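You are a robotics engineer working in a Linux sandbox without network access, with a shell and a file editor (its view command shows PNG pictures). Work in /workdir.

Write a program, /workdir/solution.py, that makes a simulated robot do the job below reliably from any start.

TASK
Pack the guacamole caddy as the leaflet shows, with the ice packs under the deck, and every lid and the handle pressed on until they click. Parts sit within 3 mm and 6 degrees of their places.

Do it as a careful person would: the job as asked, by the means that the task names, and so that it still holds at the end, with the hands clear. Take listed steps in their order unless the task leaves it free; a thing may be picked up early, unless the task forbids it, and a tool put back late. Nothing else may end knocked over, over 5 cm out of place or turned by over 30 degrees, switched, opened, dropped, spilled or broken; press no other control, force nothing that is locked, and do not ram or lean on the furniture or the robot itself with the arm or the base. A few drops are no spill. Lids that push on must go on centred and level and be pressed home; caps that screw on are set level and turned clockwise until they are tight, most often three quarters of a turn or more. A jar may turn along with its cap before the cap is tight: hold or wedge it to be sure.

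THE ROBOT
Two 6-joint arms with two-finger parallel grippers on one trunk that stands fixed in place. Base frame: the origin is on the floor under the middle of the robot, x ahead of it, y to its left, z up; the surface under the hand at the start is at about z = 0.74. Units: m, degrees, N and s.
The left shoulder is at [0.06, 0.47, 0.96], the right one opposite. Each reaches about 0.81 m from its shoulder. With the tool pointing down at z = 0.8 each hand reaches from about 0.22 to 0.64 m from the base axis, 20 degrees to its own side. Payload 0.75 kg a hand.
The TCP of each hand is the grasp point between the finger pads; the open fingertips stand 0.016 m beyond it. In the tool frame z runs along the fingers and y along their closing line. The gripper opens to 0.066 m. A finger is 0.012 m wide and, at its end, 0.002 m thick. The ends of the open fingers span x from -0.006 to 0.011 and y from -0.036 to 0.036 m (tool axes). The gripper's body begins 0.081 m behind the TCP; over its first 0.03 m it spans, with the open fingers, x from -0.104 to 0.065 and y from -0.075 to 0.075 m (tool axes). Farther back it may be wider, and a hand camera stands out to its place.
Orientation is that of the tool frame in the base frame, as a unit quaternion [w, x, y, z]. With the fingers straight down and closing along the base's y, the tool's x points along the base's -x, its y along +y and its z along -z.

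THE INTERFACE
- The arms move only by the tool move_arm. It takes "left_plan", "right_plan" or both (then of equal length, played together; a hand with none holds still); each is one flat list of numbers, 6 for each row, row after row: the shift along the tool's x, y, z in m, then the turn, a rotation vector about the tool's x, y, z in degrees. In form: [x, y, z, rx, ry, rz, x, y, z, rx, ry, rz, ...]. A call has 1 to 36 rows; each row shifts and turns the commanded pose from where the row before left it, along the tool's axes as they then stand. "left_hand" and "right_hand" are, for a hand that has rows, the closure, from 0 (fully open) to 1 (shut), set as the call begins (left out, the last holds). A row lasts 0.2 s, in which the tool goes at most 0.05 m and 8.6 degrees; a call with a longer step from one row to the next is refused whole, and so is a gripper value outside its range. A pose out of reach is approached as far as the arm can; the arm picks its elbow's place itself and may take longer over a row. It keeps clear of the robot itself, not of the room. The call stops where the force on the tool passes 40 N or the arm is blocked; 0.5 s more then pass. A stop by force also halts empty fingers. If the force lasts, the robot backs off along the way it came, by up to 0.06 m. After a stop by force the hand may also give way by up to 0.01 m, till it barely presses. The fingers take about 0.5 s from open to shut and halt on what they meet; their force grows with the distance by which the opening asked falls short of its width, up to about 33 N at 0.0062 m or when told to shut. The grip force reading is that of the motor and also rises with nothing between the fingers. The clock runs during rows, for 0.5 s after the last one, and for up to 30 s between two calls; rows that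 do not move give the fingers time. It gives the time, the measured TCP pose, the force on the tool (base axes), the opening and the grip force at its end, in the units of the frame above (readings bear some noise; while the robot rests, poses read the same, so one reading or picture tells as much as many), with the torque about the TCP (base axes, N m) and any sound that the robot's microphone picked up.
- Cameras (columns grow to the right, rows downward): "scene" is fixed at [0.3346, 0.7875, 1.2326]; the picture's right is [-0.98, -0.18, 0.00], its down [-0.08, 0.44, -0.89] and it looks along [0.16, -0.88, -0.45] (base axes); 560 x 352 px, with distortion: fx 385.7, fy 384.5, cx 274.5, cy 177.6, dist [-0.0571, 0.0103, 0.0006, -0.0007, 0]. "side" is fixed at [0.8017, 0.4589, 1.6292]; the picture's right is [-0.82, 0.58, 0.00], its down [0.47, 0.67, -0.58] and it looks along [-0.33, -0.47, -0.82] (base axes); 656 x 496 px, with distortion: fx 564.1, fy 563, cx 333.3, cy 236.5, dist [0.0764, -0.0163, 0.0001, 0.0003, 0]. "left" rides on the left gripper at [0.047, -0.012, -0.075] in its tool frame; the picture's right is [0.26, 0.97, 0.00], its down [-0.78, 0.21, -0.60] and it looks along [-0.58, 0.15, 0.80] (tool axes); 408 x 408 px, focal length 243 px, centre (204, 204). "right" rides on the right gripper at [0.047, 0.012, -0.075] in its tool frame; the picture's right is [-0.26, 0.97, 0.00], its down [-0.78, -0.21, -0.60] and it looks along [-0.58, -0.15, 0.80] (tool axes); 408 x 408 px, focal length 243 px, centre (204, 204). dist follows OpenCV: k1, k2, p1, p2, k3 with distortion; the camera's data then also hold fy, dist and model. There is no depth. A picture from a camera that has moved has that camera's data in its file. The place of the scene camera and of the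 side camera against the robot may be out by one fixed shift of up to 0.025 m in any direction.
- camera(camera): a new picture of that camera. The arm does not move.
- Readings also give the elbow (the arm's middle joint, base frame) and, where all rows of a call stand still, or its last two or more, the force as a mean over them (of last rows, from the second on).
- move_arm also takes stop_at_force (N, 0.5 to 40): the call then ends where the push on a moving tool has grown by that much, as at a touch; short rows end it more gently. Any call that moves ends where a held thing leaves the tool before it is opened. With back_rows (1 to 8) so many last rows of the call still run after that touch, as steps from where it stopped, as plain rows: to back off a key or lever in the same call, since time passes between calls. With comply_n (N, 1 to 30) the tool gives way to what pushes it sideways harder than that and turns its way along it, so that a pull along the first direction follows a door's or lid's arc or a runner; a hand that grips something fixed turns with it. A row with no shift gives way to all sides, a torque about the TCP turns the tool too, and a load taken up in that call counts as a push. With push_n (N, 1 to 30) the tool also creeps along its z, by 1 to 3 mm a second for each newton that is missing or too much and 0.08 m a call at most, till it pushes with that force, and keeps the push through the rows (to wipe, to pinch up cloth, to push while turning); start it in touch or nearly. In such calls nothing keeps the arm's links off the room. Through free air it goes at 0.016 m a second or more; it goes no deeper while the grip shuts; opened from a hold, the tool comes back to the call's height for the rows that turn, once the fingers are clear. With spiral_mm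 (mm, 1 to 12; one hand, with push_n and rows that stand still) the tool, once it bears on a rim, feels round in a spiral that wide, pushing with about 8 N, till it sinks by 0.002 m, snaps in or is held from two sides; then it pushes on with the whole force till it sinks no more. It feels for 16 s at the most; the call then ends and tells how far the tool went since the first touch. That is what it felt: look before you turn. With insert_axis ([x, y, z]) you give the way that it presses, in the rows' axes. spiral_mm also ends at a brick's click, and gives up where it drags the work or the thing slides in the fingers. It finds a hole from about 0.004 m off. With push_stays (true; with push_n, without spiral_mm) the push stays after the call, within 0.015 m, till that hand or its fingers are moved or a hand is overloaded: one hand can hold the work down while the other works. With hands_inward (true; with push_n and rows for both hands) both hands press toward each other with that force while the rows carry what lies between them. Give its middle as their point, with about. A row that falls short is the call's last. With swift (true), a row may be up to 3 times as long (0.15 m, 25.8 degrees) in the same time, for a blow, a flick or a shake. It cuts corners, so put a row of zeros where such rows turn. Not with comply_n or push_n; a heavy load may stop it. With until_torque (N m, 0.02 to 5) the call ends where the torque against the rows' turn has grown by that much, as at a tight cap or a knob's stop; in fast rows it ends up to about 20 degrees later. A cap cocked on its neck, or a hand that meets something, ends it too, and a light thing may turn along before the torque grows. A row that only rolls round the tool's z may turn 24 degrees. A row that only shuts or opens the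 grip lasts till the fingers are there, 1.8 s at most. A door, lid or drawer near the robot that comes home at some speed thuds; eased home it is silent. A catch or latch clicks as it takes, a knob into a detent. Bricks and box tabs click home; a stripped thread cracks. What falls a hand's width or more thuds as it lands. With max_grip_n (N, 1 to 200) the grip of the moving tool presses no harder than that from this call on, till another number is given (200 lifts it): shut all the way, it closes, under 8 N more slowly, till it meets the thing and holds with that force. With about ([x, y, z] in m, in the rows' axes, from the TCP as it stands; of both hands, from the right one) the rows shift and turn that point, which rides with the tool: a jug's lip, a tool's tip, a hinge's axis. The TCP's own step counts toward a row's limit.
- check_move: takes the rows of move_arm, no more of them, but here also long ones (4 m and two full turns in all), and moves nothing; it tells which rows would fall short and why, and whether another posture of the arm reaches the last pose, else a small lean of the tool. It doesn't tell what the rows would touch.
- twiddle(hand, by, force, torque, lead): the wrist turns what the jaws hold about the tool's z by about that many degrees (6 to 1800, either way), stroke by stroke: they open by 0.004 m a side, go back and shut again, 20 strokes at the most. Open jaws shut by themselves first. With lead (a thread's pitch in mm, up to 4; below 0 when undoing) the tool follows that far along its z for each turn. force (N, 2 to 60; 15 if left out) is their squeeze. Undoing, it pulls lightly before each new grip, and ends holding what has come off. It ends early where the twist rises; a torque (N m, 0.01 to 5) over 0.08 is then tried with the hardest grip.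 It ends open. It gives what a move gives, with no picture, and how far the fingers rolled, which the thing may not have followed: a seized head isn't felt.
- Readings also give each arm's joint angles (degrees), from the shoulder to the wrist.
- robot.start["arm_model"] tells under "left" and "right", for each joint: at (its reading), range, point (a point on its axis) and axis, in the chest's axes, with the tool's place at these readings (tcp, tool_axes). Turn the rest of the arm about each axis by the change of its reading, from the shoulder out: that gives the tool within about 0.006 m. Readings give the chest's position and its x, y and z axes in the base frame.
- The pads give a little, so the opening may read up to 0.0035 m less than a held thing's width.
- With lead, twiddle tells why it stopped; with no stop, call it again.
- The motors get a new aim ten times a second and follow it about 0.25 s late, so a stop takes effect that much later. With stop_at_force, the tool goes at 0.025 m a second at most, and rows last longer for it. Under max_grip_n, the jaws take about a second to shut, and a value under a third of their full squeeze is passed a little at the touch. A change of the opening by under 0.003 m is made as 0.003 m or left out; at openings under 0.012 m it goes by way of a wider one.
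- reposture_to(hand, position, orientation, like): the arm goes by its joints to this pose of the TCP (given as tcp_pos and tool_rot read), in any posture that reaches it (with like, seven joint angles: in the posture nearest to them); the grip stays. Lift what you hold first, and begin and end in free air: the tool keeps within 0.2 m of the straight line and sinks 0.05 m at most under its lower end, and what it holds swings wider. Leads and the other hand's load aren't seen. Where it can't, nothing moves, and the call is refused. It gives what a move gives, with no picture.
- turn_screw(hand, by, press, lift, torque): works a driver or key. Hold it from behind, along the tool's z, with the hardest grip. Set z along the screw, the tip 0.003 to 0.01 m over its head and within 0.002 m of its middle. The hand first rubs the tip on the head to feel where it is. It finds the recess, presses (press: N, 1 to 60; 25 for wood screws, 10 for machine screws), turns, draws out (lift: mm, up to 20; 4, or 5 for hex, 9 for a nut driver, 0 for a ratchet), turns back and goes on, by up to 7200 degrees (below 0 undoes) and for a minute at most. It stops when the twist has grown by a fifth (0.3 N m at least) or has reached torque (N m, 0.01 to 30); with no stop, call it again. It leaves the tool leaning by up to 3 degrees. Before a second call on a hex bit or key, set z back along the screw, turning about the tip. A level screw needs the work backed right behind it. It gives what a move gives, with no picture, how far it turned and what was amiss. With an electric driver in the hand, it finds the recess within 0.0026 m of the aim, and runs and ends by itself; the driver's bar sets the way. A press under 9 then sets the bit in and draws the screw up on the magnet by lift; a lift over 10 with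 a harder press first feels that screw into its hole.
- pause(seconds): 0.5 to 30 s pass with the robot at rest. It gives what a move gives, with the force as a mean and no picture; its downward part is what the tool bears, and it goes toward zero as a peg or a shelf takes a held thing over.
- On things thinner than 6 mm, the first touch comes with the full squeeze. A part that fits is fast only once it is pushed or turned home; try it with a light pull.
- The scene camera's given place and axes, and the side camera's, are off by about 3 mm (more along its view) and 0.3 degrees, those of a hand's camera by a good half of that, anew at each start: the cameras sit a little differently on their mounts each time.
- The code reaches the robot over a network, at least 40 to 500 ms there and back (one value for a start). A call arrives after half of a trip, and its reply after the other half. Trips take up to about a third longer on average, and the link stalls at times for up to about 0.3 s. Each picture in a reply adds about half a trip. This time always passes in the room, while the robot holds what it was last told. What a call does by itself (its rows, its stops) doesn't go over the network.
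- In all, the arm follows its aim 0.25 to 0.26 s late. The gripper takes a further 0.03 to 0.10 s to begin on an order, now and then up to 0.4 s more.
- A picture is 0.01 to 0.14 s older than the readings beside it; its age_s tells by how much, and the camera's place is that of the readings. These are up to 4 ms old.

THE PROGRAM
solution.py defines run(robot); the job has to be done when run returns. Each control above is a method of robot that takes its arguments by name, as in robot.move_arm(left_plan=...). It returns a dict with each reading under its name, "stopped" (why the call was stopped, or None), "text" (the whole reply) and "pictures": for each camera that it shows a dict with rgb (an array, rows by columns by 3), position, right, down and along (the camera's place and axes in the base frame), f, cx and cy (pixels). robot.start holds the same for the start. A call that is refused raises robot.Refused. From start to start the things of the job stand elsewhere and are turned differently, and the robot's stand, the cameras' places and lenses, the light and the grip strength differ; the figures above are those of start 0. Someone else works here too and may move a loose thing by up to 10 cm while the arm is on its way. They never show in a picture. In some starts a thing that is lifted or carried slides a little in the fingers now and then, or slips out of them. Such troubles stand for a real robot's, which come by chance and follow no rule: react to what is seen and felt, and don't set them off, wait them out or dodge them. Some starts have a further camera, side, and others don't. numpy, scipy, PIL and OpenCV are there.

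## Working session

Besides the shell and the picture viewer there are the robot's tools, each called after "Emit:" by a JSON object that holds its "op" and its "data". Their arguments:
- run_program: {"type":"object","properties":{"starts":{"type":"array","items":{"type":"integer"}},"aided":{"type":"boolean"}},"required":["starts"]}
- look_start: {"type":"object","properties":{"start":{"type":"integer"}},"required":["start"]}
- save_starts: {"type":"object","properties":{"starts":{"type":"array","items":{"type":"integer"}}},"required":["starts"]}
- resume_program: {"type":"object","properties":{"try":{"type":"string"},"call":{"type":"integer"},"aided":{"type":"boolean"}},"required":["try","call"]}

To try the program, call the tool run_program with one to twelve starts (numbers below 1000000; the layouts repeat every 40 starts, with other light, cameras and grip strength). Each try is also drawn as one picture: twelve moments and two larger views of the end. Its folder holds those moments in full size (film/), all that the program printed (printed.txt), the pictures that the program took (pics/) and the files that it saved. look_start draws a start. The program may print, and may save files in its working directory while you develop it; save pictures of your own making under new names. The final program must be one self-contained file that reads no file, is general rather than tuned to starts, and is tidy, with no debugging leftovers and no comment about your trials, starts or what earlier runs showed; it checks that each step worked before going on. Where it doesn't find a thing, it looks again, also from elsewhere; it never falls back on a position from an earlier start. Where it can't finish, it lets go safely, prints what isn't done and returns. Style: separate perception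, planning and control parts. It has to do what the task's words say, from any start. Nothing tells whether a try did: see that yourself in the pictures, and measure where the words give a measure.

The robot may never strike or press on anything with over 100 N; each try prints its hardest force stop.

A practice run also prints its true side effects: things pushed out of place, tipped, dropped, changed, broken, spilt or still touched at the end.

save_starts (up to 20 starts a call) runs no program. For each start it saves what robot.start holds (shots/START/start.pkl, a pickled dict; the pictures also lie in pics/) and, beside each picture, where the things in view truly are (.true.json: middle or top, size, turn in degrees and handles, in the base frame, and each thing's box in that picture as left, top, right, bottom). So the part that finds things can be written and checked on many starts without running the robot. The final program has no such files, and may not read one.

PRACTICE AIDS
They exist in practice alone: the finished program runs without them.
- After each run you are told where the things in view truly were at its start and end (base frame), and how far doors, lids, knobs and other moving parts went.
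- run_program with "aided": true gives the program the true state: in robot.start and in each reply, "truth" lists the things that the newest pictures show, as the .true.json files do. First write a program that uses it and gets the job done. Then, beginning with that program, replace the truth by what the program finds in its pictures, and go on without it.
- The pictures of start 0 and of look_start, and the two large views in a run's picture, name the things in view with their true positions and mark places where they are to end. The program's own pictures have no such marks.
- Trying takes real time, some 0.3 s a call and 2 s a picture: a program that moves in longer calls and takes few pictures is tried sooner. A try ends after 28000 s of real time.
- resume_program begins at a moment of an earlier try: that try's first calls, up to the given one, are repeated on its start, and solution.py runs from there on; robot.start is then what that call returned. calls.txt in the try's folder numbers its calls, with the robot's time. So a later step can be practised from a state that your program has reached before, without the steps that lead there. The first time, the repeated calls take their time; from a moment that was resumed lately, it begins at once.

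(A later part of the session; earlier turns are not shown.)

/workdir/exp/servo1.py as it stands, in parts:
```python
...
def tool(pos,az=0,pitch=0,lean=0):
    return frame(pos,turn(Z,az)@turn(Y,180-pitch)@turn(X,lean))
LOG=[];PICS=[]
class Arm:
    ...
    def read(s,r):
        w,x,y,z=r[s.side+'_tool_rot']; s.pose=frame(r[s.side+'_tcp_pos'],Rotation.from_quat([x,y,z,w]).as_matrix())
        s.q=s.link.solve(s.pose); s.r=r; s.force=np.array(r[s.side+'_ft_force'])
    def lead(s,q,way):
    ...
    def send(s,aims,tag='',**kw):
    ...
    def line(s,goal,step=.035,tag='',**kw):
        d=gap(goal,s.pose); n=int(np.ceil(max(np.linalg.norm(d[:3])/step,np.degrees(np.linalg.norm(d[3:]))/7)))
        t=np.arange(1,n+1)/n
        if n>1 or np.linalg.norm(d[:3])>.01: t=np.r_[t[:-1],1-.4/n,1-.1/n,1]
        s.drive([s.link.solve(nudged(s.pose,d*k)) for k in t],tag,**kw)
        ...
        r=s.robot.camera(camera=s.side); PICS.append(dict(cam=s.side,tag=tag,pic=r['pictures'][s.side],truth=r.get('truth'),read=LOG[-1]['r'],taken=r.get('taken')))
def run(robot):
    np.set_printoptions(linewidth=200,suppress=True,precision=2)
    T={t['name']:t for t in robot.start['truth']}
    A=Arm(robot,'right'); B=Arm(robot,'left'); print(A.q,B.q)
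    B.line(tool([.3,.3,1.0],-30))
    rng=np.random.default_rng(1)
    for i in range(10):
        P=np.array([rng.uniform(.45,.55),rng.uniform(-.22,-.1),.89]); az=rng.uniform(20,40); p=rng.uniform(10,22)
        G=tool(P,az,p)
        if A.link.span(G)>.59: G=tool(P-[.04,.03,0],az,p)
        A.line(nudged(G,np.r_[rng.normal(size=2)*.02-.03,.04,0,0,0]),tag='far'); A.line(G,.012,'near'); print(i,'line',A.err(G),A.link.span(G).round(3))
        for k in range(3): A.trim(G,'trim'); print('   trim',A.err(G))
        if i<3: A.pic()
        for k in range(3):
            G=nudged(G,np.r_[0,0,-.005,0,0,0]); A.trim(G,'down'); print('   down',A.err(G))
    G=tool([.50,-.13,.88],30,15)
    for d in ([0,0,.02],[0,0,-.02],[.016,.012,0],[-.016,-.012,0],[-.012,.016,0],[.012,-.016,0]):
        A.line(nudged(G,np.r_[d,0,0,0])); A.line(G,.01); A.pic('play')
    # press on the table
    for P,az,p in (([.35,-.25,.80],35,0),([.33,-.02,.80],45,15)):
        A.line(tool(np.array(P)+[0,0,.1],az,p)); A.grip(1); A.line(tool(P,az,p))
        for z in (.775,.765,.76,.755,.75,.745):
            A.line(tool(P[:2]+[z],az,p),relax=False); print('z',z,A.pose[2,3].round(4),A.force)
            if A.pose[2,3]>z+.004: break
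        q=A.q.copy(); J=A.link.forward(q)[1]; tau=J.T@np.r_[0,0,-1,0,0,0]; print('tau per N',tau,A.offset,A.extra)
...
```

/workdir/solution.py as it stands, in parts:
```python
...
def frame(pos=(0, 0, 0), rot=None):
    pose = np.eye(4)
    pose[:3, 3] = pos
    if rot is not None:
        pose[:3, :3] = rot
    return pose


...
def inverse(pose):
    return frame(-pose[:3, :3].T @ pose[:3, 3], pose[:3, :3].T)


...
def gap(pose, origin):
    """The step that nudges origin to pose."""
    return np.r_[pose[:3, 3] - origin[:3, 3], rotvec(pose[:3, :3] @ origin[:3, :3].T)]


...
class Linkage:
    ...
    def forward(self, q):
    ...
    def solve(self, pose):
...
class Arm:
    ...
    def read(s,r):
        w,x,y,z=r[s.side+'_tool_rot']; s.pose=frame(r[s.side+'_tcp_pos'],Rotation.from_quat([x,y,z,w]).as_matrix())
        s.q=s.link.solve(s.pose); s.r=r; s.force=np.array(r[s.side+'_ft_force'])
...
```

```bash
cd /workdir; cat > /tmp/b.py <<'E'
exec(open('/workdir/solution.py').read())
np.set_printoptions(linewidth=220,suppress=True,precision=2)
for run in ('008_start0','008_start1'):
    D=pickle.load(open(f'/workdir/runs/{run}/log.pkl','rb')); L=D['log']
    link=Linkage(D['start']['arm_model']['right'],D['start']['chest position'])
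    A=[];T=[]
    for l in L:
        if l['tag'] in('press','poke'):
            J=link.forward(l['q'])[1]; tau=-J.T@np.r_[l['r']['right_ft_force'],l['r']['right_torque']]
            A.append(np.radians(l['aims'][-1]-l['q'])); T.append(tau)
    A=np.array(A);T=np.array(T)
    for j in range(6):
        x=np.linalg.lstsq(np.c_[A[:,j],np.ones(len(A))],T[:,j],rcond=None)[0]; print(j,x,(A[:,j]*x[0]+x[1]-T[:,j]).std())
    if run.endswith('0'):
      for l in L[:66]:
        if l['tag'] in('near','trim','down'):
            jr=np.array(l['r']['right_joint angles'])[[0,1,3,4,5,6]]
            print(l['tag'],'want',(l['goal']-l['q0']).clip(-9,9),'got',(l['q']-l['q0']).clip(-9,9),'push-q',l['aims'][-2]-l['q'],'q-jr',(l['q']-jr)[1:5])
    for j in range(6):
        for s in(1,-1):
            for nm,f in (('big',lambda d:d>.6),('small',lambda d:.05<d<=.6)):
                e=[l['aims'][-2][j]-l['q'][j] for l in L if 'goal' in l and l['tag'] in('near','trim','down') and l['way'][j]==s and f(s*(l['goal']-l['q0'])[j])]
                if len(e)>2: print(j,s,nm,len(e),np.mean(e).round(2),np.std(e).round(2),end=' | ')
        e=[l['q'][j]-l['q0'][j] for l in L if 'goal' in l and l['way'][j]==0]; print('idle',len(e),np.mean(e).round(2),np.std(e).round(2))
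E
python3 /tmp/b.py
```

```text
0 [144.82  -0.33] 0.3203825612931059
1 [234.21  -0.28] 1.5741362546745394
2 [316.09   1.26] 0.9972751523601859
3 [32.28 -0.31] 0.16258554195944055
4 [108.13   1.1 ] 0.6269398866010651
5 [ 2.74 -0.01] 0.022904039499924773
near want [ 0.85  6.68 -3.64 -0.45 -2.85  1.72] got [ 1.02  6.99 -4.14 -0.93 -2.58  2.08] push-q [ 0.04  0.25  0.1   0.48 -0.64 -0.21] q-jr [ 0.    0.01  0.02 -0.09]
trim want [ 0.   -0.07  0.   -0.07  0.42  0.11] got [ 0.05 -0.09 -0.09 -0.1   0.82 -0.07] push-q [-0.12 -2.02  0.31  0.25 -0.15  0.18] q-jr [ 0.02  0.02 -0.08 -0.07]
trim want [ 0.    0.07  0.   -0.12 -0.28  0.31] got [-0.04  0.22 -0.19 -0.4   0.02  0.61] push-q [-0.03  0.27  0.42  0.52 -0.85 -0.23] q-jr [ 0.04 -0.07 -0.09  0.05]
trim want [ 0.   -0.43  0.78  0.34 -1.07 -0.33] got [-0.02 -0.18  0.68  0.35 -1.13 -0.43] push-q [-0.06 -2.3   0.72  0.27 -0.62 -0.19] q-jr [-0.04  0.01  0.06 -0.08]
down want [0.   0.   0.   0.23 0.38 0.  ] got [-0.    0.01 -0.1   0.06  0.34 -0.06] push-q [-0.08 -0.93  0.35  0.45  0.08 -0.08] q-jr [ 0.06  0.01  0.02 -0.04]
down want [ 0.    0.43  0.99 -0.19 -1.75  0.41] got [ 0.01  0.37  1.03 -0.24 -1.79  0.48] push-q [-0.08  0.38  0.63  0.43 -0.61 -0.11] q-jr [-0.06  0.14 -0.11 -0.23]
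down want [ 0.    0.57  0.    0.   -0.28  0.06] got [-0.02  0.47 -0.03  0.22 -0.29  0.05] push-q [-0.05  0.45  0.28  0.16 -0.62 -0.06] q-jr [-0.09  0.21  0.01 -0.22]
near want [ 0.12  9.   -8.17 -0.2  -1.03  0.06] got [ 0.28  9.   -8.06 -0.17 -1.14  0.23] push-q [-0.02  0.53 -0.05  0.35 -0.54 -0.24] q-jr [-0.02  0.03 -0.05 -0.1 ]
trim want [ 0.    0.1   0.   -0.53  0.    0.2 ] got [ 0.03  0.13 -0.07 -0.32  0.15  0.02] push-q [-0.13  0.42  0.43  0.15 -0.45  0.03] q-jr [ 0.01 -0.04 -0.07 -0.05]
trim want [ 0.    0.    0.   -0.3  -0.08  0.24] got [ 0.01 -0.08  0.11 -0.04 -0.14 -0.01] push-q [-0.11 -0.83  0.25  0.   -0.54  0.19] q-jr [-0.07  0.17 -0.1  -0.19]
trim want [ 0.    0.    0.   -0.28  0.    0.26] got [-0.02 -0.04  0.07 -0.32 -0.07  0.57] push-q [-0.09 -0.88  0.29  0.18 -0.21 -0.25] q-jr [-0.11  0.14 -0.02 -0.27]
down want [ 0.    0.56  0.    0.08 -0.27 -0.33] got [-0.03  0.62 -0.21  0.09  0.06 -0.64] push-q [-0.07  0.37  0.57  0.19 -0.9   0.06] q-jr [ 0.01  0.03 -0.03 -0.01]
down want [ 0.    0.    1.12  0.07 -1.61  0.27] got [ 0.03 -0.11  0.8  -0.09 -1.64  0.3 ] push-q [-0.13 -0.83  1.03  0.36 -0.69 -0.08] q-jr [-0.1   0.14 -0.03 -0.15]
down want [0.   0.79 0.   0.06 0.18 0.  ] got [-0.02  0.78 -0.06  0.25  0.41 -0.08] push-q [-0.08  0.42  0.52  0.08 -0.27 -0.01] q-jr [-0.01  0.08  0.03 -0.14]
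near want [ 1.14  9.   -9.   -0.2  -0.38  1.22] got [ 1.05  9.   -9.   -0.25 -0.51  1.35] push-q [ 0.2   0.74 -0.42  0.28  0.03 -0.2 ] q-jr [0.01 0.03 0.02 0.08]
trim want [ 0.    0.09  0.    0.29 -0.49 -0.33] got [-0.04  0.19 -0.05  0.37 -0.43 -0.67] push-q [-0.01  0.47  0.34  0.13 -0.67  0.19] q-jr [ 0.   -0.12  0.09  0.06]
trim want [ 0.   -0.07  0.    0.    0.    0.22] got [ 0.02 -0.09  0.12  0.15 -0.24  0.08] push-q [-0.07 -2.06  0.17  0.06 -0.1   0.06] q-jr [ 0.02 -0.    0.04  0.02]
trim want [ 0.    0.    0.   -0.17  0.09  0.21] got [ 0.01 -0.01  0.05 -0.23  0.08  0.01] push-q [-0.06 -0.76  0.24  0.3  -0.05  0.19] q-jr [ 0.01  0.04  0.01 -0.11]
down want [ 0.    0.49  0.    0.   -0.26  0.29] got [ 0.    0.5   0.01 -0.04 -0.4   0.53] push-q [-0.05  0.5   0.28  0.26 -0.49 -0.16] q-jr [ 0.01  0.05 -0.03 -0.11]
down want [ 0.    0.52  0.    0.   -0.1  -0.19] got [ 0.02  0.58  0.06 -0.27 -0.28  0.18] push-q [-0.07  0.46  0.22  0.49 -0.39 -0.34] q-jr [-0.01  0.02  0.   -0.08]
down want [ 0.    0.46  0.    0.19 -0.15 -0.26] got [ 0.01  0.31  0.08  0.04 -0.29  0.02] push-q [-0.06  0.63  0.21  0.34 -0.35 -0.41] q-jr [ 0.01  0.1  -0.05 -0.17]
near want [ 0.86  4.6   0.83 -0.31 -5.39  0.66] got [ 1.01  4.72  0.71 -0.41 -5.25  0.6 ] push-q [ 0.02  0.46  0.72  0.37 -0.54 -0.09] q-jr [ 0.06  0.01 -0.13 -0.08]
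trim want [ 0.    0.    0.   -0.35  0.    0.48] got [ 0.04 -0.11  0.11 -0.31  0.17  0.68] push-q [-0.1  -0.54  0.12  0.28 -0.37 -0.33] q-jr [-0.05  0.12 -0.14 -0.21]
trim want [ 0.    0.    0.   -0.17 -0.31 -0.08] got [-0.04  0.08 -0.19 -0.01  0.01 -0.14] push-q [-0.02 -0.72  0.42  0.14 -0.79 -0.29] q-jr [ 0.03  0.02 -0.05 -0.  ]
trim want [0. 0. 0. 0. 0. 0.] got [-0.02 -0.04  0.04  0.28 -0.07 -0.17] push-q [-0.04 -0.6   0.19 -0.07 -0.23 -0.1 ] q-jr [-0.02  0.07  0.03 -0.17]
down want [ 0.    0.63  0.   -0.24 -0.26  0.  ] got [ 0.04  0.61  0.01 -0.27 -0.56  0.04] push-q [-0.1   0.55  0.22  0.26 -0.31 -0.3 ] q-jr [-0.01  0.08 -0.04 -0.23]
down want [ 0.    0.15  0.92 -0.11 -1.27  0.14] got [ 0.04  0.14  1.   -0.22 -1.21  0.31] push-q [-0.1   0.55  0.56  0.36 -0.54 -0.37] q-jr [-0.07  0.18 -0.16 -0.14]
down want [ 0.    0.57  0.    0.   -0.46  0.  ] got [-0.05  0.39  0.03  0.17 -0.83 -0.17] push-q [-0.01  0.72  0.18  0.08 -0.14 -0.14] q-jr [ 0.02  0.11  0.01 -0.17]
near want [ 0.7   9.   -9.   -0.34  0.14  1.03] got [ 0.71  9.   -9.   -0.26  0.19  0.78] push-q [ 0.09  0.44 -0.08  0.14 -0.04  0.1 ] q-jr [-0.09  0.15 -0.08 -0.17]
trim want [ 0.    0.    0.   -0.13  0.    0.29] got [-0.06  0.05 -0.07  0.17  0.09 -0.11] push-q [-0.   -0.94  0.33 -0.12 -0.28  0.36] q-jr [ 0.06 -0.02  0.09  0.02]
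trim want [ 0.   -0.08  0.   -0.11  0.    0.26] got [ 0.1  -0.13 -0.37 -0.23  0.07  0.49] push-q [-0.16 -2.22  0.64  0.17 -0.26 -0.09] q-jr [-0.06  0.21 -0.04 -0.12]
trim want [ 0.    0.    0.   -0.17  0.58  0.  ] got [-0.07  0.08 -0.35 -0.03  0.79 -0.15] push-q [-0.   -0.95  0.61 -0.03 -0.22  0.04] q-jr [ 0.02  0.06  0.03 -0.03]
down want [ 0.    0.11  1.43  0.   -1.78  0.  ] got [ 0.02  0.66  0.89 -0.15 -1.25 -0.02] push-q [-0.09 -0.05  1.18  0.24 -0.94 -0.09] q-jr [ 0.08 -0.05 -0.03  0.01]
down want [ 0.   -0.27  1.01  0.12 -1.27  0.09] got [ 0.02 -0.11  0.75 -0.12 -1.22  0.16] push-q [-0.09 -2.5   1.15  0.36 -0.69 -0.03] q-jr [-0.03  0.   -0.15 -0.01]
down want [ 0.    0.    0.96  0.15 -1.02  0.  ] got [-0.03 -0.04  1.43  0.11 -1.43 -0.04] push-q [-0.04 -1.05  0.53  0.28 -0.26 -0.09] q-jr [ 0.02  0.04 -0.04  0.06]
near want [ 0.35  7.33 -3.36 -0.05 -3.97  0.41] got [ 0.45  7.15 -3.39 -0.02 -4.05  0.18] push-q [ 0.03  0.44 -0.06  0.12 -0.41  0.21] q-jr [ 0.03  0.05 -0.03  0.02]
trim want [ 0.    0.2   0.   -0.36  0.14  0.54] got [ 0.02  0.02  0.01 -0.73  0.07  0.93] push-q [-0.09  0.52  0.31  0.5  -0.05 -0.31] q-jr [ 0.05 -0.04 -0.16 -0.02]
trim want [ 0.    0.18  0.    0.3   0.   -0.33] got [-0.01 -0.03  0.19  0.2  -0.11 -0.11] push-q [-0.06  0.63  0.12  0.43 -0.16 -0.5 ] q-jr [ 0.02  0.05  0.04 -0.23]
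trim want [ 0.    0.11  0.    0.13 -0.12 -0.24] got [ 0.05  0.11  0.16 -0.09 -0.23 -0.26] push-q [-0.12  0.51  0.16  0.6  -0.33 -0.36] q-jr [-0.07  0.11 -0.16 -0.06]
down want [ 0.    0.5   0.    0.   -0.34  0.2 ] got [-0.03  0.38  0.27  0.19 -0.59 -0.12] push-q [-0.05  0.64  0.04  0.22 -0.14  0.2 ] q-jr [ 0.01  0.08 -0.06 -0.15]
down want [ 0.    0.58  0.    0.   -0.39  0.25] got [-0.    0.48  0.09 -0.09 -0.57  0.43] push-q [-0.07  0.66  0.22  0.5  -0.09 -0.16] q-jr [-0.    0.08 -0.06 -0.12]
down want [ 0.    0.63  0.    0.   -0.21 -0.16] got [-0.04  0.82  0.04  0.23 -0.18 -0.27] push-q [-0.04  0.43  0.28  0.18 -0.22 -0.25] q-jr [-0.08  0.11 -0.03 -0.2 ]
near want [ 0.43  9.   -9.   -0.4   1.11  0.39] got [ 0.51  9.   -9.   -0.21  1.16  0.4 ] push-q [-0.    0.6  -0.32  0.02 -0.   -0.04] q-jr [-0.07  0.02 -0.   -0.05]
trim want [ 0.    0.    0.   -0.51 -0.31  0.29] got [-0.04 -0.01 -0.05 -0.35 -0.04  0.03] push-q [-0.06 -0.57  0.14 -0.04 -0.46  0.22] q-jr [ 0.02 -0.02  0.04 -0.09]
trim want [ 0.    0.    0.    0.   -0.18  0.13] got [ 0.    0.01 -0.06  0.    0.05 -0.  ] push-q [-0.1  -0.59  0.16  0.21 -0.54  0.21] q-jr [ 0.03  0.02  0.05 -0.04]
trim want [ 0.    0.    0.    0.   -0.12  0.13] got [ 0.01 -0.06  0.13 -0.02 -0.32  0.05] push-q [-0.11 -0.53 -0.03  0.23 -0.21  0.22] q-jr [-0.02  0.04  0.02 -0.07]
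down want [ 0.    0.56  0.   -0.08 -0.19  0.2 ] got [ 0.01  0.54  0.04 -0.14 -0.43  0.24] push-q [-0.11  0.6   0.05  0.11 -0.09  0.14] q-jr [ 0.02  0.09 -0.01 -0.19]
down want [0.   0.55 0.   0.   0.   0.07] got [-0.    0.52 -0.05 -0.02  0.31  0.15] push-q [-0.09  0.62  0.14  0.25 -0.41  0.08] q-jr [-0.06  0.04  0.07 -0.08]
down want [ 0.    0.16  0.95 -0.12 -1.86  0.08] got [ 0.05  0.13  0.9  -0.14 -1.52  0.24] push-q [-0.14  0.63  0.48  0.1  -0.56 -0.04] q-jr [-0.03  0.04 -0.07 -0.11]
near want [ 1.25  9.   -9.   -0.63 -0.45  1.84] got [ 1.1   9.   -9.   -0.58 -0.26  1.53] push-q [ 0.13  0.83 -0.34  0.02 -0.21  0.39] q-jr [-0.06  0.15  0.07 -0.21]
trim want [ 0.    0.16  0.    0.46 -0.31 -0.13] got [ 0.03  0.43 -0.35  0.16  0.22  0.07] push-q [-0.13  0.45  0.36  0.62 -0.92 -0.35] q-jr [-0.03  0.   -0.07  0.01]
trim want [ 0.   -0.1   0.    0.22 -0.06 -0.12] got [-0.   -0.05 -0.07  0.1  -0.18  0.06] push-q [-0.09 -1.81  0.09  0.57 -0.51 -0.42] q-jr [ 0.02  0.03 -0.07 -0.07]
trim want [ 0.    0.    0.    0.13  0.22 -0.2 ] got [-0.04 -0.01 -0.06  0.35  0.22 -0.66] push-q [-0.05 -0.58  0.07  0.29 -0.17  0.14] q-jr [ 0.01  0.07  0.08 -0.05]
down want [ 0.    0.17  0.82 -0.12 -1.23  0.41] got [ 0.02  0.25  0.5  -0.1  -1.26  0.45] push-q [-0.11  0.51  0.65  0.06 -0.55  0.18] q-jr [ 0.06 -0.03 -0.03 -0.01]
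down want [ 0.    0.29  0.71 -0.11 -0.72  0.  ] got [ 0.01  0.33  0.69 -0.23 -0.8   0.17] push-q [-0.11  0.52  0.5   0.19 -0.48 -0.13] q-jr [-0.02  0.16 -0.06 -0.11]
down want [ 0.    0.53  0.    0.07 -0.14  0.  ] got [ 0.01  0.39 -0.06 -0.1  -0.18  0.18] push-q [-0.1   0.67  0.18  0.59 -0.49 -0.14] q-jr [-0.02  0.1  -0.06 -0.09]
0 1 big 6 0.1 0.06 | 0 1 small 3 0.0 0.02 | idle 65 -0.0 0.04
1 1 big 14 0.56 0.17 | 1 1 small 31 0.53 0.18 | 1 -1 small 8 -2.08 0.22 | idle 17 -0.02 0.05
2 1 big 13 0.68 0.27 | 2 -1 big 9 -0.2 0.18 | idle 48 -0.02 0.14
3 1 small 20 0.35 0.15 | 3 -1 small 30 0.18 0.18 | idle 19 0.02 0.18
4 1 small 11 -0.11 0.11 | 4 -1 big 16 -0.55 0.16 | 4 -1 small 28 -0.47 0.24 | idle 10 0.03 0.15
5 1 big 6 -0.0 0.21 | 5 1 small 35 0.04 0.21 | 5 -1 small 17 -0.19 0.24 | idle 12 -0.02 0.11
0 [122.69   0.35] 0.46505808839170615
1 [242.13   0.69] 1.4922192835968575
2 [323.85   1.31] 1.2634238795817616
3 [25.17 -0.05] 0.1803512729927287
4 [132.27   0.48] 0.6916760340195889
5 [ 2.1 -0. ] 0.03714912917888464
0 1 big 6 0.11 0.09 | 0 1 small 6 0.16 0.14 | idle 59 -0.02 0.06
1 1 big 15 0.44 0.11 | 1 1 small 25 0.36 0.14 | idle 29 -0.02 0.05
2 1 big 16 0.66 0.31 | 2 -1 big 9 -0.4 0.19 | idle 45 -0.02 0.1
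3 1 big 3 0.41 0.15 | 3 1 small 20 0.2 0.16 | 3 -1 big 3 -0.19 0.25 | 3 -1 small 27 -0.11 0.17 | idle 17 0.02 0.13
4 1 small 9 -0.03 0.21 | 4 -1 big 18 -0.55 0.26 | 4 -1 small 27 -0.37 0.16 | idle 10 0.15 0.19
5 1 big 8 0.19 0.19 | 5 1 small 23 0.21 0.19 | 5 -1 big 3 -0.29 0.19 | 5 -1 small 23 -0.08 0.21 | idle 15 0.02 0.09
```

```bash
cd /workdir; cat > /tmp/b.py <<'E'
exec(open('/workdir/solution.py').read())
np.set_printoptions(linewidth=220,suppress=True,precision=2)
for run in ('008_start0','008_start1'):
    D=pickle.load(open(f'/workdir/runs/{run}/log.pkl','rb')); L=D['log']
    link=Linkage(D['start']['arm_model']['right'],D['start']['chest position'])
    R=[];prev=None
    for l in L:
        r=l['r']; jr=np.array(r['right_joint angles'])[[0,1,3,4,5,6]]
        T,J=link.forward(jr); w,x,y,z=r['right_tool_rot']; P=frame(r['right_tcp_pos'],Rotation.from_quat([x,y,z,w]).as_matrix())
        d=gap(P,T); R.append(np.r_[d[:3]*1000,np.degrees(d[3:])])
        Jp=np.radians(J[:3])*.03; l['f']=jr+.03*Jp.T@np.linalg.solve(Jp@Jp.T+np.eye(3)*1e-8,d[:3]); l['f0']=prev; prev=l['f']
    R=np.array(R); print('mean',R.mean(0),'sd',R.std(0))
    M=[]
    for p in D['pics']:
        c=p['pic']; u,_,vt=np.linalg.svd(np.stack([c['right'],c['down'],c['along']],1)); C=frame(c['position'],u@vt)
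        l=next(l for l in L if l['r']['t']==p['read']['t']); m=inverse(link.forward(l['f'])[0])@C; M.append(m)
    print('mount',np.array([np.r_[gap(m,M[0])[:3]*1000,np.degrees(gap(m,M[0])[3:])] for m in M]).std(0),(M[0]*[1,1,1,1000]).round(4), D['pics'][0]['taken'])
    if run.endswith('0'):
      for l in L[2:50]:
        if l['tag'] in('near','trim','down'):
            print(l['tag'],'way',l['way'].astype(int),'got',(l['f']-l['f0']).clip(-9,9),'push-q',l['aims'][-2]-l['f'])
    for j in range(6):
        for s in(1,-1):
            for nm,f in (('big',lambda d:d>.6),('small',lambda d:.08<d<=.6)):
                e=[l['aims'][-2][j]-l['f'][j] for l in L if 'goal' in l and l['tag'] in('near','trim','down') and l['way'][j]==s and f(s*(l['f']-l['f0'])[j])]
                if len(e)>2: print(j,s,nm,len(e),np.mean(e).round(2),np.std(e).round(2),end=' | ')
        e=[l['f'][j]-l['f0'][j] for l in L[1:] if 'goal' in l and l['way'][j]==0]; print('idle',len(e),np.mean(e).round(2),np.std(e).round(2))
E
python3 /tmp/b.py
```

```text
mean [-0.02  0.12 -0.04  0.04 -0.03 -0.05] sd [0.24 0.24 0.32 0.07 0.06 0.06]
mount [0.23 0.44 0.15 0.05 0.1  0.03] [[  -0.26   -0.78   -0.57   48.11]
 [   0.97   -0.21   -0.15   11.7 ]
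 [   0.     -0.59    0.8   -76.04]
 [   0.      0.      0.   1000.  ]] 
near way [ 1  1 -1 -1 -1  1] got [ 1.01  6.99 -4.15 -0.9  -2.53  2.1 ] push-q [ 0.03  0.24  0.13  0.5  -0.71 -0.16]
trim way [ 0 -1  0 -1  1  1] got [ 0.01 -0.09 -0.09  0.    0.81 -0.1 ] push-q [-0.1  -2.03  0.34  0.17 -0.2   0.25]
trim way [ 0  1  0 -1 -1  1] got [-0.04  0.19 -0.11 -0.41 -0.1   0.6 ] push-q [-0.01  0.3   0.36  0.44 -0.78 -0.14]
trim way [ 0 -1  1  1 -1 -1] got [ 0.02 -0.13  0.59  0.2  -1.   -0.4 ] push-q [-0.08 -2.32  0.76  0.33 -0.69 -0.14]
down way [0 0 0 1 1 0] got [-0.01 -0.02 -0.06  0.1   0.3   0.  ] push-q [-0.08 -0.93  0.35  0.47  0.05 -0.09]
down way [ 0  1  1 -1 -1  1] got [-0.02  0.45  0.88 -0.11 -1.6   0.4 ] push-q [-0.07  0.31  0.78  0.33 -0.83 -0.04]
down way [ 0  1  0  0 -1  1] got [ 0.01  0.49 -0.07  0.1  -0.27  0.  ] push-q [-0.07  0.36  0.46  0.18 -0.86  0.05]
near way [ 1  1 -1 -1 -1  1] got [ 0.27  9.   -8.   -0.11 -1.21  0.3 ] push-q [-0.01  0.51  0.    0.3  -0.62 -0.14]
trim way [ 0  1  0 -1  0  1] got [ 0.02  0.1  -0.01 -0.29  0.09  0.  ] push-q [-0.11  0.42  0.42  0.08 -0.47  0.15]
trim way [ 0  0  0 -1 -1  1] got [-0.    0.   -0.06 -0.    0.03  0.  ] push-q [-0.08 -0.91  0.42 -0.1  -0.73  0.3 ]
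trim way [ 0  0  0 -1  0  1] got [ 0.01 -0.03  0.05 -0.4  -0.03  0.5 ] push-q [-0.08 -0.97  0.47  0.16 -0.45 -0.08]
down way [ 0  1  0  1 -1 -1] got [-0.03  0.53 -0.04  0.09 -0.17 -0.6 ] push-q [-0.07  0.37  0.59  0.17 -0.91  0.19]
down way [ 0  0  1  1 -1  1] got [ 0.03 -0.04  0.68 -0.09 -1.5   0.4 ] push-q [-0.13 -0.9   1.17  0.33 -0.85 -0.04]
down way [0 1 0 1 1 0] got [-0.    0.75 -0.01  0.2   0.38 -0.1 ] push-q [-0.09  0.38  0.6   0.1  -0.39  0.05]
near way [ 1  1 -1 -1  1  1] got [ 1.07  9.   -9.   -0.31 -0.66  1.3 ] push-q [ 0.19  0.75 -0.43  0.3   0.08 -0.05]
trim way [ 0  1  0  1 -1 -1] got [-0.01  0.16  0.01  0.29 -0.45 -0.4 ] push-q [-0.04  0.5   0.26  0.23 -0.59  0.08]
trim way [ 0 -1  0  0  0  1] got [ 0.01 -0.06  0.05  0.2  -0.18  0.  ] push-q [-0.08 -2.05  0.16  0.1  -0.09  0.03]
trim way [ 0  0  0 -1  1  1] got [ 0.01  0.02 -0.02 -0.2   0.18  0.  ] push-q [-0.07 -0.78  0.3   0.3  -0.14  0.16]
down way [ 0  1  0  0 -1  1] got [-0.01  0.51  0.01 -0.   -0.4   0.4 ] push-q [-0.05  0.48  0.33  0.23 -0.58 -0.06]
down way [ 0  1  0  0 -1 -1] got [ 0.03  0.57  0.08 -0.29 -0.3   0.2 ] push-q [-0.07  0.44  0.26  0.49 -0.46 -0.27]
down way [ 0  1  0  1 -1 -1] got [-0.    0.34  0.02  0.1  -0.2   0.  ] push-q [-0.05  0.6   0.31  0.28 -0.5  -0.32]
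near way [ 1  1  1 -1 -1  1] got [ 0.95  4.66  0.79 -0.22 -5.33  0.5 ] push-q [ 0.06  0.47  0.73  0.24 -0.6   0.06]
trim way [ 0  0  0 -1  0  1] got [ 0.03 -0.04 -0.   -0.29  0.31  0.6 ] push-q [-0.05 -0.6   0.25  0.13 -0.57 -0.09]
trim way [ 0  0  0 -1 -1 -1] got [-0.01  0.01 -0.07 -0.1  -0.18  0.  ] push-q [ 0.01 -0.72  0.43  0.08 -0.79 -0.21]
trim way [0 0 0 0 0 0] got [ 0.   -0.01 -0.04  0.2   0.08 -0.1 ] push-q [-0.04 -0.64  0.27 -0.06 -0.38 -0.08]
down way [ 0  1  0 -1 -1  0] got [ 0.02  0.61 -0.01 -0.2  -0.51  0.  ] push-q [-0.08  0.51  0.33  0.2  -0.5  -0.25]
down way [ 0  1  1 -1 -1  1] got [ 0.    0.17  0.98 -0.1  -1.24  0.2 ] push-q [-0.04  0.48  0.7   0.18 -0.71 -0.21]
down way [ 0  1  0  0 -1  0] got [ 0.02  0.36  0.07 -0.02 -0.84  0.  ] push-q [-0.02  0.69  0.27  0.1  -0.29 -0.15]
near way [ 1  1 -1 -1  1  1] got [ 0.67  9.   -9.   -0.11  0.31  0.7 ] push-q [ 0.1   0.37  0.07  0.07 -0.21  0.2 ]
trim way [ 0  0  0 -1  0  1] got [-0.01 -0.05  0.12 -0.   -0.11  0.  ] push-q [-0.04 -0.92  0.3  -0.02 -0.26  0.35]
trim way [ 0 -1  0 -1  0  1] got [ 0.05 -0.02 -0.57 -0.09  0.24  0.3 ] push-q [-0.15 -2.3   0.8   0.13 -0.41  0.09]
trim way [ 0  0  0 -1  1  0] got [-0.04  0.01 -0.22 -0.11  0.68  0.  ] push-q [-0.01 -0.97  0.65 -0.   -0.26  0.08]
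down way [ 0  1  1  0 -1  0] got [ 0.01  0.61  0.98 -0.1  -1.32  0.  ] push-q [-0.09 -0.02  1.13  0.22 -0.9  -0.07]
down way [ 0 -1  1  1 -1  1] got [-0.01 -0.07  0.68 -0.   -1.18  0.  ] push-q [-0.05 -2.51  1.17  0.23 -0.7   0.15]
down way [ 0  0  1  1 -1  0] got [ 0.   -0.05  1.45  0.   -1.47  0.  ] push-q [-0.03 -1.05  0.53  0.25 -0.23  0.05]
near way [ 1  1 -1 -1 -1  1] got [ 0.41  7.16 -3.39  0.1  -4.08  0.1 ] push-q [ 0.04  0.44 -0.05  0.08 -0.41  0.24]
trim way [ 0  1  0 -1  1  1] got [-0.01 -0.01  0.04 -0.6   0.06  0.8 ] push-q [-0.05  0.54  0.29  0.34 -0.04 -0.14]
trim way [ 0  1  0  1  0 -1] got [0.04 0.02 0.08 0.01 0.08 0.  ] push-q [-0.07  0.6   0.21  0.46 -0.34 -0.46]
trim way [ 0  1  0  1 -1 -1] got [-0.01  0.13  0.17  0.1  -0.33 -0.4 ] push-q [-0.07  0.47  0.24  0.43 -0.41 -0.18]
down way [ 0  1  0  0 -1  1] got [-0.    0.36  0.27  0.1  -0.54 -0.1 ] push-q [-0.02  0.61  0.13  0.15 -0.28  0.37]
down way [ 0  1  0  0 -1  1] got [-0.    0.48  0.1  -0.1  -0.59  0.5 ] push-q [-0.05  0.64  0.3   0.44 -0.21 -0.05]
down way [ 0  1  0  0 -1 -1] got [-0.02  0.85 -0.02  0.19 -0.1  -0.3 ] push-q [-0.03  0.37  0.41  0.15 -0.42 -0.11]
0 1 big 6 0.11 0.05 | 0 1 small 3 0.01 0.02 | idle 65 -0.0 0.02
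1 1 big 18 0.47 0.21 | 1 1 small 23 0.52 0.12 | 1 -1 small 4 -2.03 0.18 | idle 17 -0.02 0.02
2 1 big 10 0.75 0.29 | 2 1 small 3 0.66 0.07 | 2 -1 big 9 -0.16 0.2 | idle 48 -0.03 0.13
3 1 small 14 0.33 0.13 | 3 -1 big 3 0.31 0.18 | 3 -1 small 22 0.15 0.12 | idle 19 0.01 0.14
4 1 big 3 -0.17 0.09 | 4 1 small 8 -0.23 0.13 | 4 -1 big 17 -0.61 0.18 | 4 -1 small 21 -0.53 0.19 | idle 10 0.06 0.16
5 1 big 7 0.04 0.18 | 5 1 small 22 0.06 0.14 | 5 -1 small 9 -0.01 0.15 | idle 12 -0.02 0.06
mean [ 0.   -0.05 -0.03  0.03 -0.03 -0.04] sd [0.27 0.24 0.32 0.06 0.06 0.06]
mount [0.33 0.16 0.15 0.04 0.02 0.04] [[  -0.26   -0.78   -0.58   47.64]
 [   0.97   -0.21   -0.15   13.21]
 [  -0.     -0.6     0.8   -75.69]
 [   0.      0.      0.   1000.  ]] 
0 1 big 7 0.09 0.11 | 0 1 small 4 0.19 0.06 | idle 59 -0.02 0.06
1 1 big 16 0.34 0.14 | 1 1 small 22 0.38 0.13 | idle 29 -0.01 0.02
2 1 big 12 0.6 0.24 | 2 1 small 4 1.04 0.24 | 2 -1 big 9 -0.36 0.2 | idle 45 -0.02 0.09
3 1 big 3 0.44 0.12 | 3 1 small 12 0.11 0.12 | 3 -1 big 3 -0.07 0.14 | 3 -1 small 19 -0.06 0.18 | idle 17 0.04 0.11
4 1 small 8 -0.25 0.21 | 4 -1 big 21 -0.55 0.26 | 4 -1 small 21 -0.43 0.21 | idle 10 0.11 0.13
5 1 big 9 0.16 0.26 | 5 1 small 14 0.23 0.1 | 5 -1 big 4 0.02 0.25 | 5 -1 small 13 -0.01 0.2 | idle 15 0.03 0.12
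```

```bash
cd /workdir; python3 - <<'E'
s=open('exp/servo1.py').read()
s=s[:s.index('def run(robot)')].replace("s.q=s.link.solve(s.pose); s.r=r;","""jr=np.array(r[s.side+'_joint angles'])[[0,1,3,4,5,6]]*([1]*6 if s.side=='right' else [-1,1,1,-1,1,-1]); T,J=s.link.forward(jr); Jp=np.radians(J[:3])*.03
        s.q=jr+.03*Jp.T@np.linalg.solve(Jp@Jp.T+np.eye(3)*1e-8,s.pose[:3,3]-T[:3,3]); s.pose=s.link.forward(s.q)[0]; s.r=r;""")
open('exp/servo_base.py','w').write(s)
open('exp/servo2.py','w').write(s+'''
def run(robot):
    np.set_printoptions(linewidth=200,suppress=True,precision=2)
    A=Arm(robot,'right'); B=Arm(robot,'left')
    B.line(tool([.3,.3,1.0],-30))
    A.line(tool([.53,-.12,.90],30,12))
    a=A.link.solve(A.aim)
    def go(tag,n=1):
        A.send([a]*n,tag); print(tag,'lead',a-A.q,'q-q0',A.q-q0,A.r['right_joint angles'])
    q0=A.q
    for i in range(5): go('still')
    for j,st,n in ((2,.1,18),(4,.08,12),(3,.06,10),(0,.06,12),(1,.2,16)):
        for sg in (1,-1,-1,1):
            for i in range(n if j!=1 or sg<0 else 8):
                a=a+np.eye(6)[j]*st*sg; go('j%d%+d'%(j,sg))
    pickle.dump(dict(log=LOG,pics=PICS,start=robot.start),open('log.pkl','wb'))
''')
E
cat src/a_geometry.py exp/servo2.py > solution.py
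```

```text
(no output)
```

Emit:
{"op": "run_program", "data": {"starts": [0,2], "aided": true}}

```text
start 0: the program ran to its end; ended at 260 s after 263 calls; force stops 0; side effects: none; picture: runs/009_start0/film.png
truly, at the start (base frame, m): blue ice pack middle [0.489, 0.295, 0.761], turned -26.0 degrees; blue ice pack middle [0.465, 0.118, 0.761], turned -20.0 degrees; white cup deck middle [0.65, 0.195, 0.765], turned -90.0 degrees; guacamole tub middle [0.459, -0.057, 0.777], turned 67.0 degrees; red tomato cup middle [0.63, -0.305, 0.777], turned -90.0 degrees; purple onion cup middle [0.712, -0.305, 0.777], turned -90.0 degrees; green cilantro cup middle [0.648, -0.418, 0.777], turned 2.0 degrees; yellow corn cup middle [0.712, -0.39, 0.777], turned -90.0 degrees; orange chili shaker middle [0.59, -0.455, 0.8], turned -90.0 degrees; green tub cover middle [0.472, -0.178, 0.764], turned 0.0 degrees; white cup lid middle [0.546, -0.305, 0.764], turned -90.0 degrees; white cup lid middle [0.546, -0.392, 0.764], turned -90.0 degrees; white cup lid middle [0.416, -0.299, 0.761], turned 38.0 degrees; white cup lid middle [0.414, -0.433, 0.761], turned -99.0 degrees; carrying handle middle [0.59, -0.508, 0.825], turned 0.0 degrees; teal caddy base middle [0.62, -0.1, 0.78], turned -90.0 degrees
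truly, at the end (base frame, m): blue ice pack middle [0.489, 0.295, 0.761], turned -26.0 degrees; blue ice pack middle [0.465, 0.118, 0.761], turned -20.0 degrees; white cup deck middle [0.65, 0.195, 0.765], turned -90.0 degrees; guacamole tub middle [0.459, -0.057, 0.777], turned 67.0 degrees; red tomato cup middle [0.63, -0.305, 0.777], turned -90.0 degrees; purple onion cup middle [0.712, -0.305, 0.777], turned -90.0 degrees; green cilantro cup middle [0.648, -0.418, 0.777], turned 2.0 degrees; yellow corn cup middle [0.712, -0.39, 0.777], turned -90.0 degrees; orange chili shaker middle [0.59, -0.455, 0.8], turned -90.0 degrees; green tub cover middle [0.472, -0.178, 0.764], turned 0.0 degrees; white cup lid middle [0.546, -0.305, 0.764], turned -90.0 degrees; white cup lid middle [0.546, -0.392, 0.764], turned -90.0 degrees; white cup lid middle [0.416, -0.299, 0.761], turned 38.0 degrees; white cup lid middle [0.414, -0.433, 0.761], turned -99.0 degrees; carrying handle middle [0.59, -0.508, 0.825], turned 0.0 degrees; teal caddy base middle [0.62, -0.1, 0.78], turned -90.0 degrees
d [-0.01 -2.39  0.51  0.4  -0.61 -0.06] q-q0 [-0.12 -1.62  0.13 -0.2   0.14  0.1 ] [37.2, 41.8, 0.0, 54.9, -2.0, 70.3, 7.6]
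j1-1 lead [ 0.02 -1.98  0.41  0.22 -0.33 -0.06] q-q0 [-0.15 -2.24  0.24 -0.02 -0.14  0.1 ] [37.2, 41.2, 0.0, 55.0, -1.8, 70.0, 7.6]
j1-1 lead [ 0.02 -2.16  0.41  0.22 -0.33 -0.06] q-q0 [-0.15 -2.25  0.24 -0.02 -0.14  0.1 ] [37.2, 41.2, 0.0, 55.0, -1.8, 70.0, 7.6]
j1-1 lead [ 0.01 -2.19  0.39  0.21 -0.34 -0.06] q-q0 [-0.14 -2.43  0.26 -0.01 -0.13  0.1 ] [37.2, 41.0, 0.0, 55.0, -1.8, 70.0, 7.6]
j1-1 lead [ 0.01 -2.21  0.39  0.21 -0.43 -0.06] q-q0 [-0.14 -2.6   0.26 -0.01 -0.04  0.1 ] [37.2, 40.8, 0.0, 55.0, -1.8, 70.1, 7.6]
j1-1 lead [ 0.03 -1.85  0.22  0.32 -0.22 -0.06] q-q0 [-0.17 -3.16  0.42 -0.12 -0.25  0.1 ] [37.2, 40.3, 0.0, 55.2, -1.9, 69.9, 7.6]
j1-1 lead [ 0.01 -2.    0.19  0.41 -0.23 -0.06] q-q0 [-0.14 -3.22  0.46 -0.21 -0.24  0.1 ] [37.2, 40.2, 0.0, 55.2, -2.0, 69.9, 7.6]
j1-1 lead [-0.01 -2.19  0.22  0.41 -0.31 -0.06] q-q0 [-0.12 -3.23  0.42 -0.21 -0.16  0.1 ] [37.2, 40.2, 0.0, 55.2, -2.0, 70.0, 7.6]
j1-1 lead [-0.02 -2.35  0.37  0.4  -0.58 -0.06] q-q0 [-0.11 -3.27  0.27 -0.2   0.11  0.1 ] [37.2, 40.2, 0.0, 55.1, -2.0, 70.3, 7.6]
j1-1 lead [ 0.02 -2.14  0.33  0.52 -0.52 -0.06] q-q0 [-0.15 -3.68  0.32 -0.32  0.05  0.1 ] [37.2, 39.8, 0.0, 55.1, -2.1, 70.2, 7.6]
j1-1 lead [-0.   -2.14  0.33  0.51 -0.52 -0.06] q-q0 [-0.13 -3.87  0.32 -0.31  0.05  0.1 ] [37.2, 39.6, 0.0, 55.1, -2.1, 70.2, 7.6]
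j1+1 lead [-0.01 -1.68 -0.06  0.21  0.01 -0.06] q-q0 [-0.12 -4.14  0.7  -0.01 -0.48  0.1 ] [37.2, 39.3, 0.0, 55.5, -1.8, 69.7, 7.6]
j1+1 lead [-0.01 -1.5   0.15  0.31 -0.28 -0.06] q-q0 [-0.12 -4.11  0.5  -0.11 -0.19  0.1 ] [37.2, 39.3, 0.0, 55.3, -1.9, 70.0, 7.6]
j1+1 lead [-0.   -1.27  0.16  0.31 -0.27 -0.06] q-q0 [-0.13 -4.15  0.48 -0.11 -0.2   0.1 ] [37.2, 39.3, 0.0, 55.3, -1.9, 70.0, 7.6]
j1+1 lead [-0.   -1.04 -0.1   0.31 -0.1  -0.06] q-q0 [-0.13 -4.17  0.75 -0.11 -0.37  0.1 ] [37.2, 39.2, 0.0, 55.5, -1.9, 69.8, 7.6]
j1+1 lead [-0.   -0.82 -0.11  0.31 -0.12 -0.06] q-q0 [-0.13 -4.2   0.76 -0.11 -0.35  0.1 ] [37.2, 39.2, 0.0, 55.5, -1.9, 69.8, 7.6]
j1+1 lead [ 0.   -0.58 -0.25  0.31  0.11 -0.06] q-q0 [-0.13 -4.24  0.9  -0.11 -0.58  0.1 ] [37.2, 39.2, 0.0, 55.7, -1.9, 69.6, 7.6]
j1+1 lead [-0.01 -0.4  -0.28  0.21 -0.   -0.06] q-q0 [-0.12 -4.22  0.93 -0.01 -0.47  0.1 ] [37.2, 39.2, 0.0, 55.7, -1.8, 69.7, 7.6]
j1+1 lead [ 0.   -0.21  0.01  0.31 -0.31 -0.06] q-q0 [-0.13 -4.21  0.64 -0.11 -0.16  0.1 ] [37.2, 39.2, 0.0, 55.4, -1.9, 70.0, 7.6]

start 2: the program ran to its end; ended at 226 s after 263 calls; force stops 0; side effects: none; picture: runs/009_start2/film.png
truly, at the start (base frame, m): blue ice pack middle [0.445, 0.336, 0.76], turned -104.0 degrees; blue ice pack middle [0.417, 0.12, 0.76], turned -103.0 degrees; white cup deck middle [0.65, 0.195, 0.765], turned -90.0 degrees; guacamole tub middle [0.478, -0.054, 0.777], turned 12.0 degrees; red tomato cup middle [0.63, -0.305, 0.777], turned -90.0 degrees; purple onion cup middle [0.712, -0.305, 0.777], turned -90.0 degrees; green cilantro cup middle [0.647, -0.373, 0.777], turned 92.0 degrees; yellow corn cup middle [0.712, -0.39, 0.777], turned -90.0 degrees; orange chili shaker middle [0.59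, -0.455, 0.8], turned -90.0 degrees; green tub cover middle [0.413, -0.207, 0.762], turned 119.0 degrees; white cup lid middle [0.546, -0.305, 0.764], turned -90.0 degrees; white cup lid middle [0.546, -0.392, 0.764], turned -90.0 degrees; white cup lid middle [0.459, -0.305, 0.764], turned -90.0 degrees; white cup lid middle [0.454, -0.414, 0.764], turned 127.0 degrees; carrying handle middle [0.59, -0.508, 0.825], turned 0.0 degrees; long walnut board middle [0.59, -0.1, 0.758], turned -90.0 degrees
truly, at the end (base frame, m): blue ice pack middle [0.445, 0.336, 0.76], turned -104.0 degrees; blue ice pack middle [0.417, 0.12, 0.76], turned -103.0 degrees; white cup deck middle [0.65, 0.195, 0.765], turned -90.0 degrees; guacamole tub middle [0.478, -0.054, 0.777], turned 12.0 degrees; red tomato cup middle [0.63, -0.305, 0.777], turned -90.0 degrees; purple onion cup middle [0.712, -0.305, 0.777], turned -90.0 degrees; green cilantro cup middle [0.647, -0.373, 0.777], turned 92.0 degrees; yellow corn cup middle [0.712, -0.39, 0.777], turned -90.0 degrees; orange chili shaker middle [0.59, -0.455, 0.8], turned -90.0 degrees; green tub cover middle [0.413, -0.207, 0.762], turned 119.0 degrees; white cup lid middle [0.546, -0.305, 0.764], turned -90.0 degrees; white cup lid middle [0.546, -0.392, 0.764], turned -90.0 degrees; white cup lid middle [0.459, -0.305, 0.764], turned -90.0 degrees; white cup lid middle [0.454, -0.414, 0.764], turned 127.0 degrees; carrying handle middle [0.59, -0.508, 0.825], turned 0.0 degrees; teal caddy base middle [0.62, -0.1, 0.78], turned -90.0 degrees
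d [-0.07 -2.17  0.17  0.49 -0.44 -0.27] q-q0 [-0.03 -1.27 -0.43 -0.08  0.1   0.3 ] [37.2, 41.6, 0.0, 55.3, -2.1, 70.1, 7.8]
j1-1 lead [-0.08 -2.01  0.13  0.49 -0.06 -0.27] q-q0 [-0.02 -1.63 -0.39 -0.07 -0.28  0.3 ] [37.2, 41.2, 0.0, 55.3, -2.1, 69.7, 7.8]
j1-1 lead [-0.02 -1.9   0.06  0.41 -0.03 -0.27] q-q0 [-0.08 -1.93 -0.31  0.01 -0.3   0.3 ] [37.2, 40.9, 0.0, 55.4, -2.0, 69.7, 7.8]
j1-1 lead [-0.05 -1.84  0.07  0.5  -0.11 -0.27] q-q0 [-0.05 -2.19 -0.32 -0.08 -0.23  0.3 ] [37.2, 40.6, 0.0, 55.4, -2.1, 69.8, 7.8]
j1-1 lead [-0.05 -2.01  0.05  0.5  -0.14 -0.27] q-q0 [-0.05 -2.22 -0.3  -0.08 -0.19  0.3 ] [37.2, 40.6, 0.0, 55.4, -2.1, 69.8, 7.8]
j1-1 lead [-0.06 -2.2   0.08  0.53 -0.32 -0.27] q-q0 [-0.04 -2.24 -0.33 -0.11 -0.01  0.3 ] [37.3, 40.6, 0.0, 55.4, -2.1, 70.0, 7.8]
j1-1 lead [-0.06 -1.82  0.07  0.53 -0.12 -0.27] q-q0 [-0.04 -2.82 -0.33 -0.11 -0.22  0.3 ] [37.3, 40.0, 0.0, 55.4, -2.1, 69.8, 7.8]
j1-1 lead [-0.08 -1.99  0.09  0.52 -0.32 -0.27] q-q0 [-0.02 -2.84 -0.34 -0.11 -0.02  0.3 ] [37.3, 40.0, 0.0, 55.4, -2.1, 70.0, 7.8]
j1-1 lead [-0.08 -2.14  0.09  0.52 -0.39 -0.27] q-q0 [-0.02 -2.9  -0.34 -0.11  0.06  0.3 ] [37.3, 39.9, 0.0, 55.4, -2.1, 70.1, 7.8]
j1-1 lead [-0.09 -1.8   0.06  0.52 -0.23 -0.27] q-q0 [-0.   -3.44 -0.32 -0.1  -0.1   0.3 ] [37.3, 39.4, 0.0, 55.4, -2.1, 69.9, 7.8]
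j1-1 lead [-0.1  -1.98  0.06  0.52 -0.24 -0.27] q-q0 [ 0.   -3.46 -0.32 -0.1  -0.09  0.3 ] [37.3, 39.4, 0.0, 55.4, -2.1, 69.9, 7.8]
j1+1 lead [-0.08 -1.73  0.04  0.49 -0.24 -0.27] q-q0 [-0.02 -3.5  -0.3  -0.07 -0.09  0.3 ] [37.2, 39.3, 0.0, 55.4, -2.1, 69.9, 7.8]
j1+1 lead [-0.1  -1.53  0.02  0.51 -0.16 -0.27] q-q0 [ 0.   -3.51 -0.28 -0.1  -0.18  0.3 ] [37.3, 39.3, 0.0, 55.4, -2.1, 69.8, 7.8]
j1+1 lead [-0.08 -1.33  0.08  0.52 -0.2  -0.27] q-q0 [-0.01 -3.51 -0.33 -0.1  -0.13  0.3 ] [37.3, 39.3, 0.0, 55.4, -2.1, 69.9, 7.8]
j1+1 lead [-0.08 -1.09 -0.02  0.52 -0.02 -0.27] q-q0 [-0.02 -3.54 -0.24 -0.11 -0.32  0.3 ] [37.3, 39.3, 0.0, 55.5, -2.1, 69.7, 7.8]
j1+1 lead [-0.06 -0.87 -0.04  0.63 -0.24 -0.27] q-q0 [-0.03 -3.56 -0.22 -0.21 -0.09  0.3 ] [37.3, 39.3, 0.0, 55.5, -2.2, 69.9, 7.8]
j1+1 lead [-0.07 -0.66 -0.04  0.52 -0.15 -0.27] q-q0 [-0.03 -3.57 -0.22 -0.11 -0.18  0.3 ] [37.3, 39.3, 0.0, 55.5, -2.1, 69.8, 7.8]
j1+1 lead [-0.09 -0.45 -0.08  0.52 -0.35 -0.27] q-q0 [-0.01 -3.59 -0.17 -0.1   0.02  0.3 ] [37.3, 39.2, 0.0, 55.5, -2.1, 70.0, 7.8]
j1+1 lead [-0.09 -0.25 -0.09  0.52 -0.15 -0.27] q-q0 [-0.01 -3.58 -0.17 -0.1  -0.18  0.3 ] [37.3, 39.2, 0.0, 55.5, -2.1, 69.8, 7.8]
```

```bash
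cd /workdir; cat > /tmp/p.py <<'E'
import pickle,numpy as np,cv2
ims=[]
for run in('009_start0','009_start2'):
    L=pickle.load(open(f'/workdir/runs/{run}/log.pkl','rb'))['log'][2:]
    q=np.array([l['q'] for l in L]); a=np.array([l['aims'][-1] for l in L])
    im=np.full((720,1600,3),255,np.uint8)
    for j in range(6):
        m=np.median(a[:,j]); sc=30 if j!=1 else 15
        for arr,c in((a,(0,0,255)),(q,(255,0,0))):
            pts=np.c_[np.arange(len(q))*6+20,60+120*j-(arr[:,j]-m)*sc].astype(np.int32); cv2.polylines(im,[pts],False,c,1,cv2.LINE_AA)
        cv2.putText(im,f'j{j}',(0,60+120*j),0,.5,0)
    ims.append(im)
cv2.imwrite('/workdir/view/a.png',np.vstack(ims))
E
python3 /tmp/p.py; head -8 runs/009_start0/printed.txt
```

```text
still lead [-0.12 -1.2   0.5   0.2  -0.32  0.04] q-q0 [-0.01 -0.02  0.14 -0.   -0.15  0.  ] [37.3, 43.4, 0.0, 54.9, -1.8, 70.0, 7.5]
still lead [-0.12 -1.17  0.45  0.21 -0.29  0.04] q-q0 [-0.01 -0.05  0.2  -0.   -0.18  0.  ] [37.3, 43.4, 0.0, 55.0, -1.8, 70.0, 7.5]
still lead [-0.11 -1.17  0.44  0.21 -0.3   0.04] q-q0 [-0.02 -0.05  0.2  -0.01 -0.17  0.  ] [37.3, 43.4, 0.0, 55.0, -1.8, 70.0, 7.5]
still lead [-0.1  -1.16  0.44  0.21 -0.3   0.04] q-q0 [-0.03 -0.05  0.21 -0.01 -0.17  0.  ] [37.3, 43.4, 0.0, 55.0, -1.8, 70.0, 7.5]
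still lead [-0.1  -1.11  0.35  0.21 -0.27  0.04] q-q0 [-0.03 -0.11  0.3  -0.01 -0.2   0.  ] [37.3, 43.3, 0.0, 55.1, -1.8, 70.0, 7.5]
j2+1 lead [-0.1  -1.1   0.45  0.21 -0.27  0.04] q-q0 [-0.03 -0.11  0.29 -0.01 -0.2   0.  ] [37.3, 43.3, 0.0, 55.1, -1.8, 70.0, 7.5]
j2+1 lead [-0.09 -1.08  0.24  0.21 -0.09  0.04] q-q0 [-0.04 -0.13  0.61 -0.01 -0.37  0.  ] [37.3, 43.3, 0.0, 55.4, -1.8, 69.8, 7.5]
j2+1 lead [-0.08 -1.09  0.34  0.22 -0.08  0.04] q-q0 [-0.05 -0.13  0.6  -0.02 -0.38  0.  ] [37.3, 43.3, 0.0, 55.4, -1.8, 69.8, 7.5]
```

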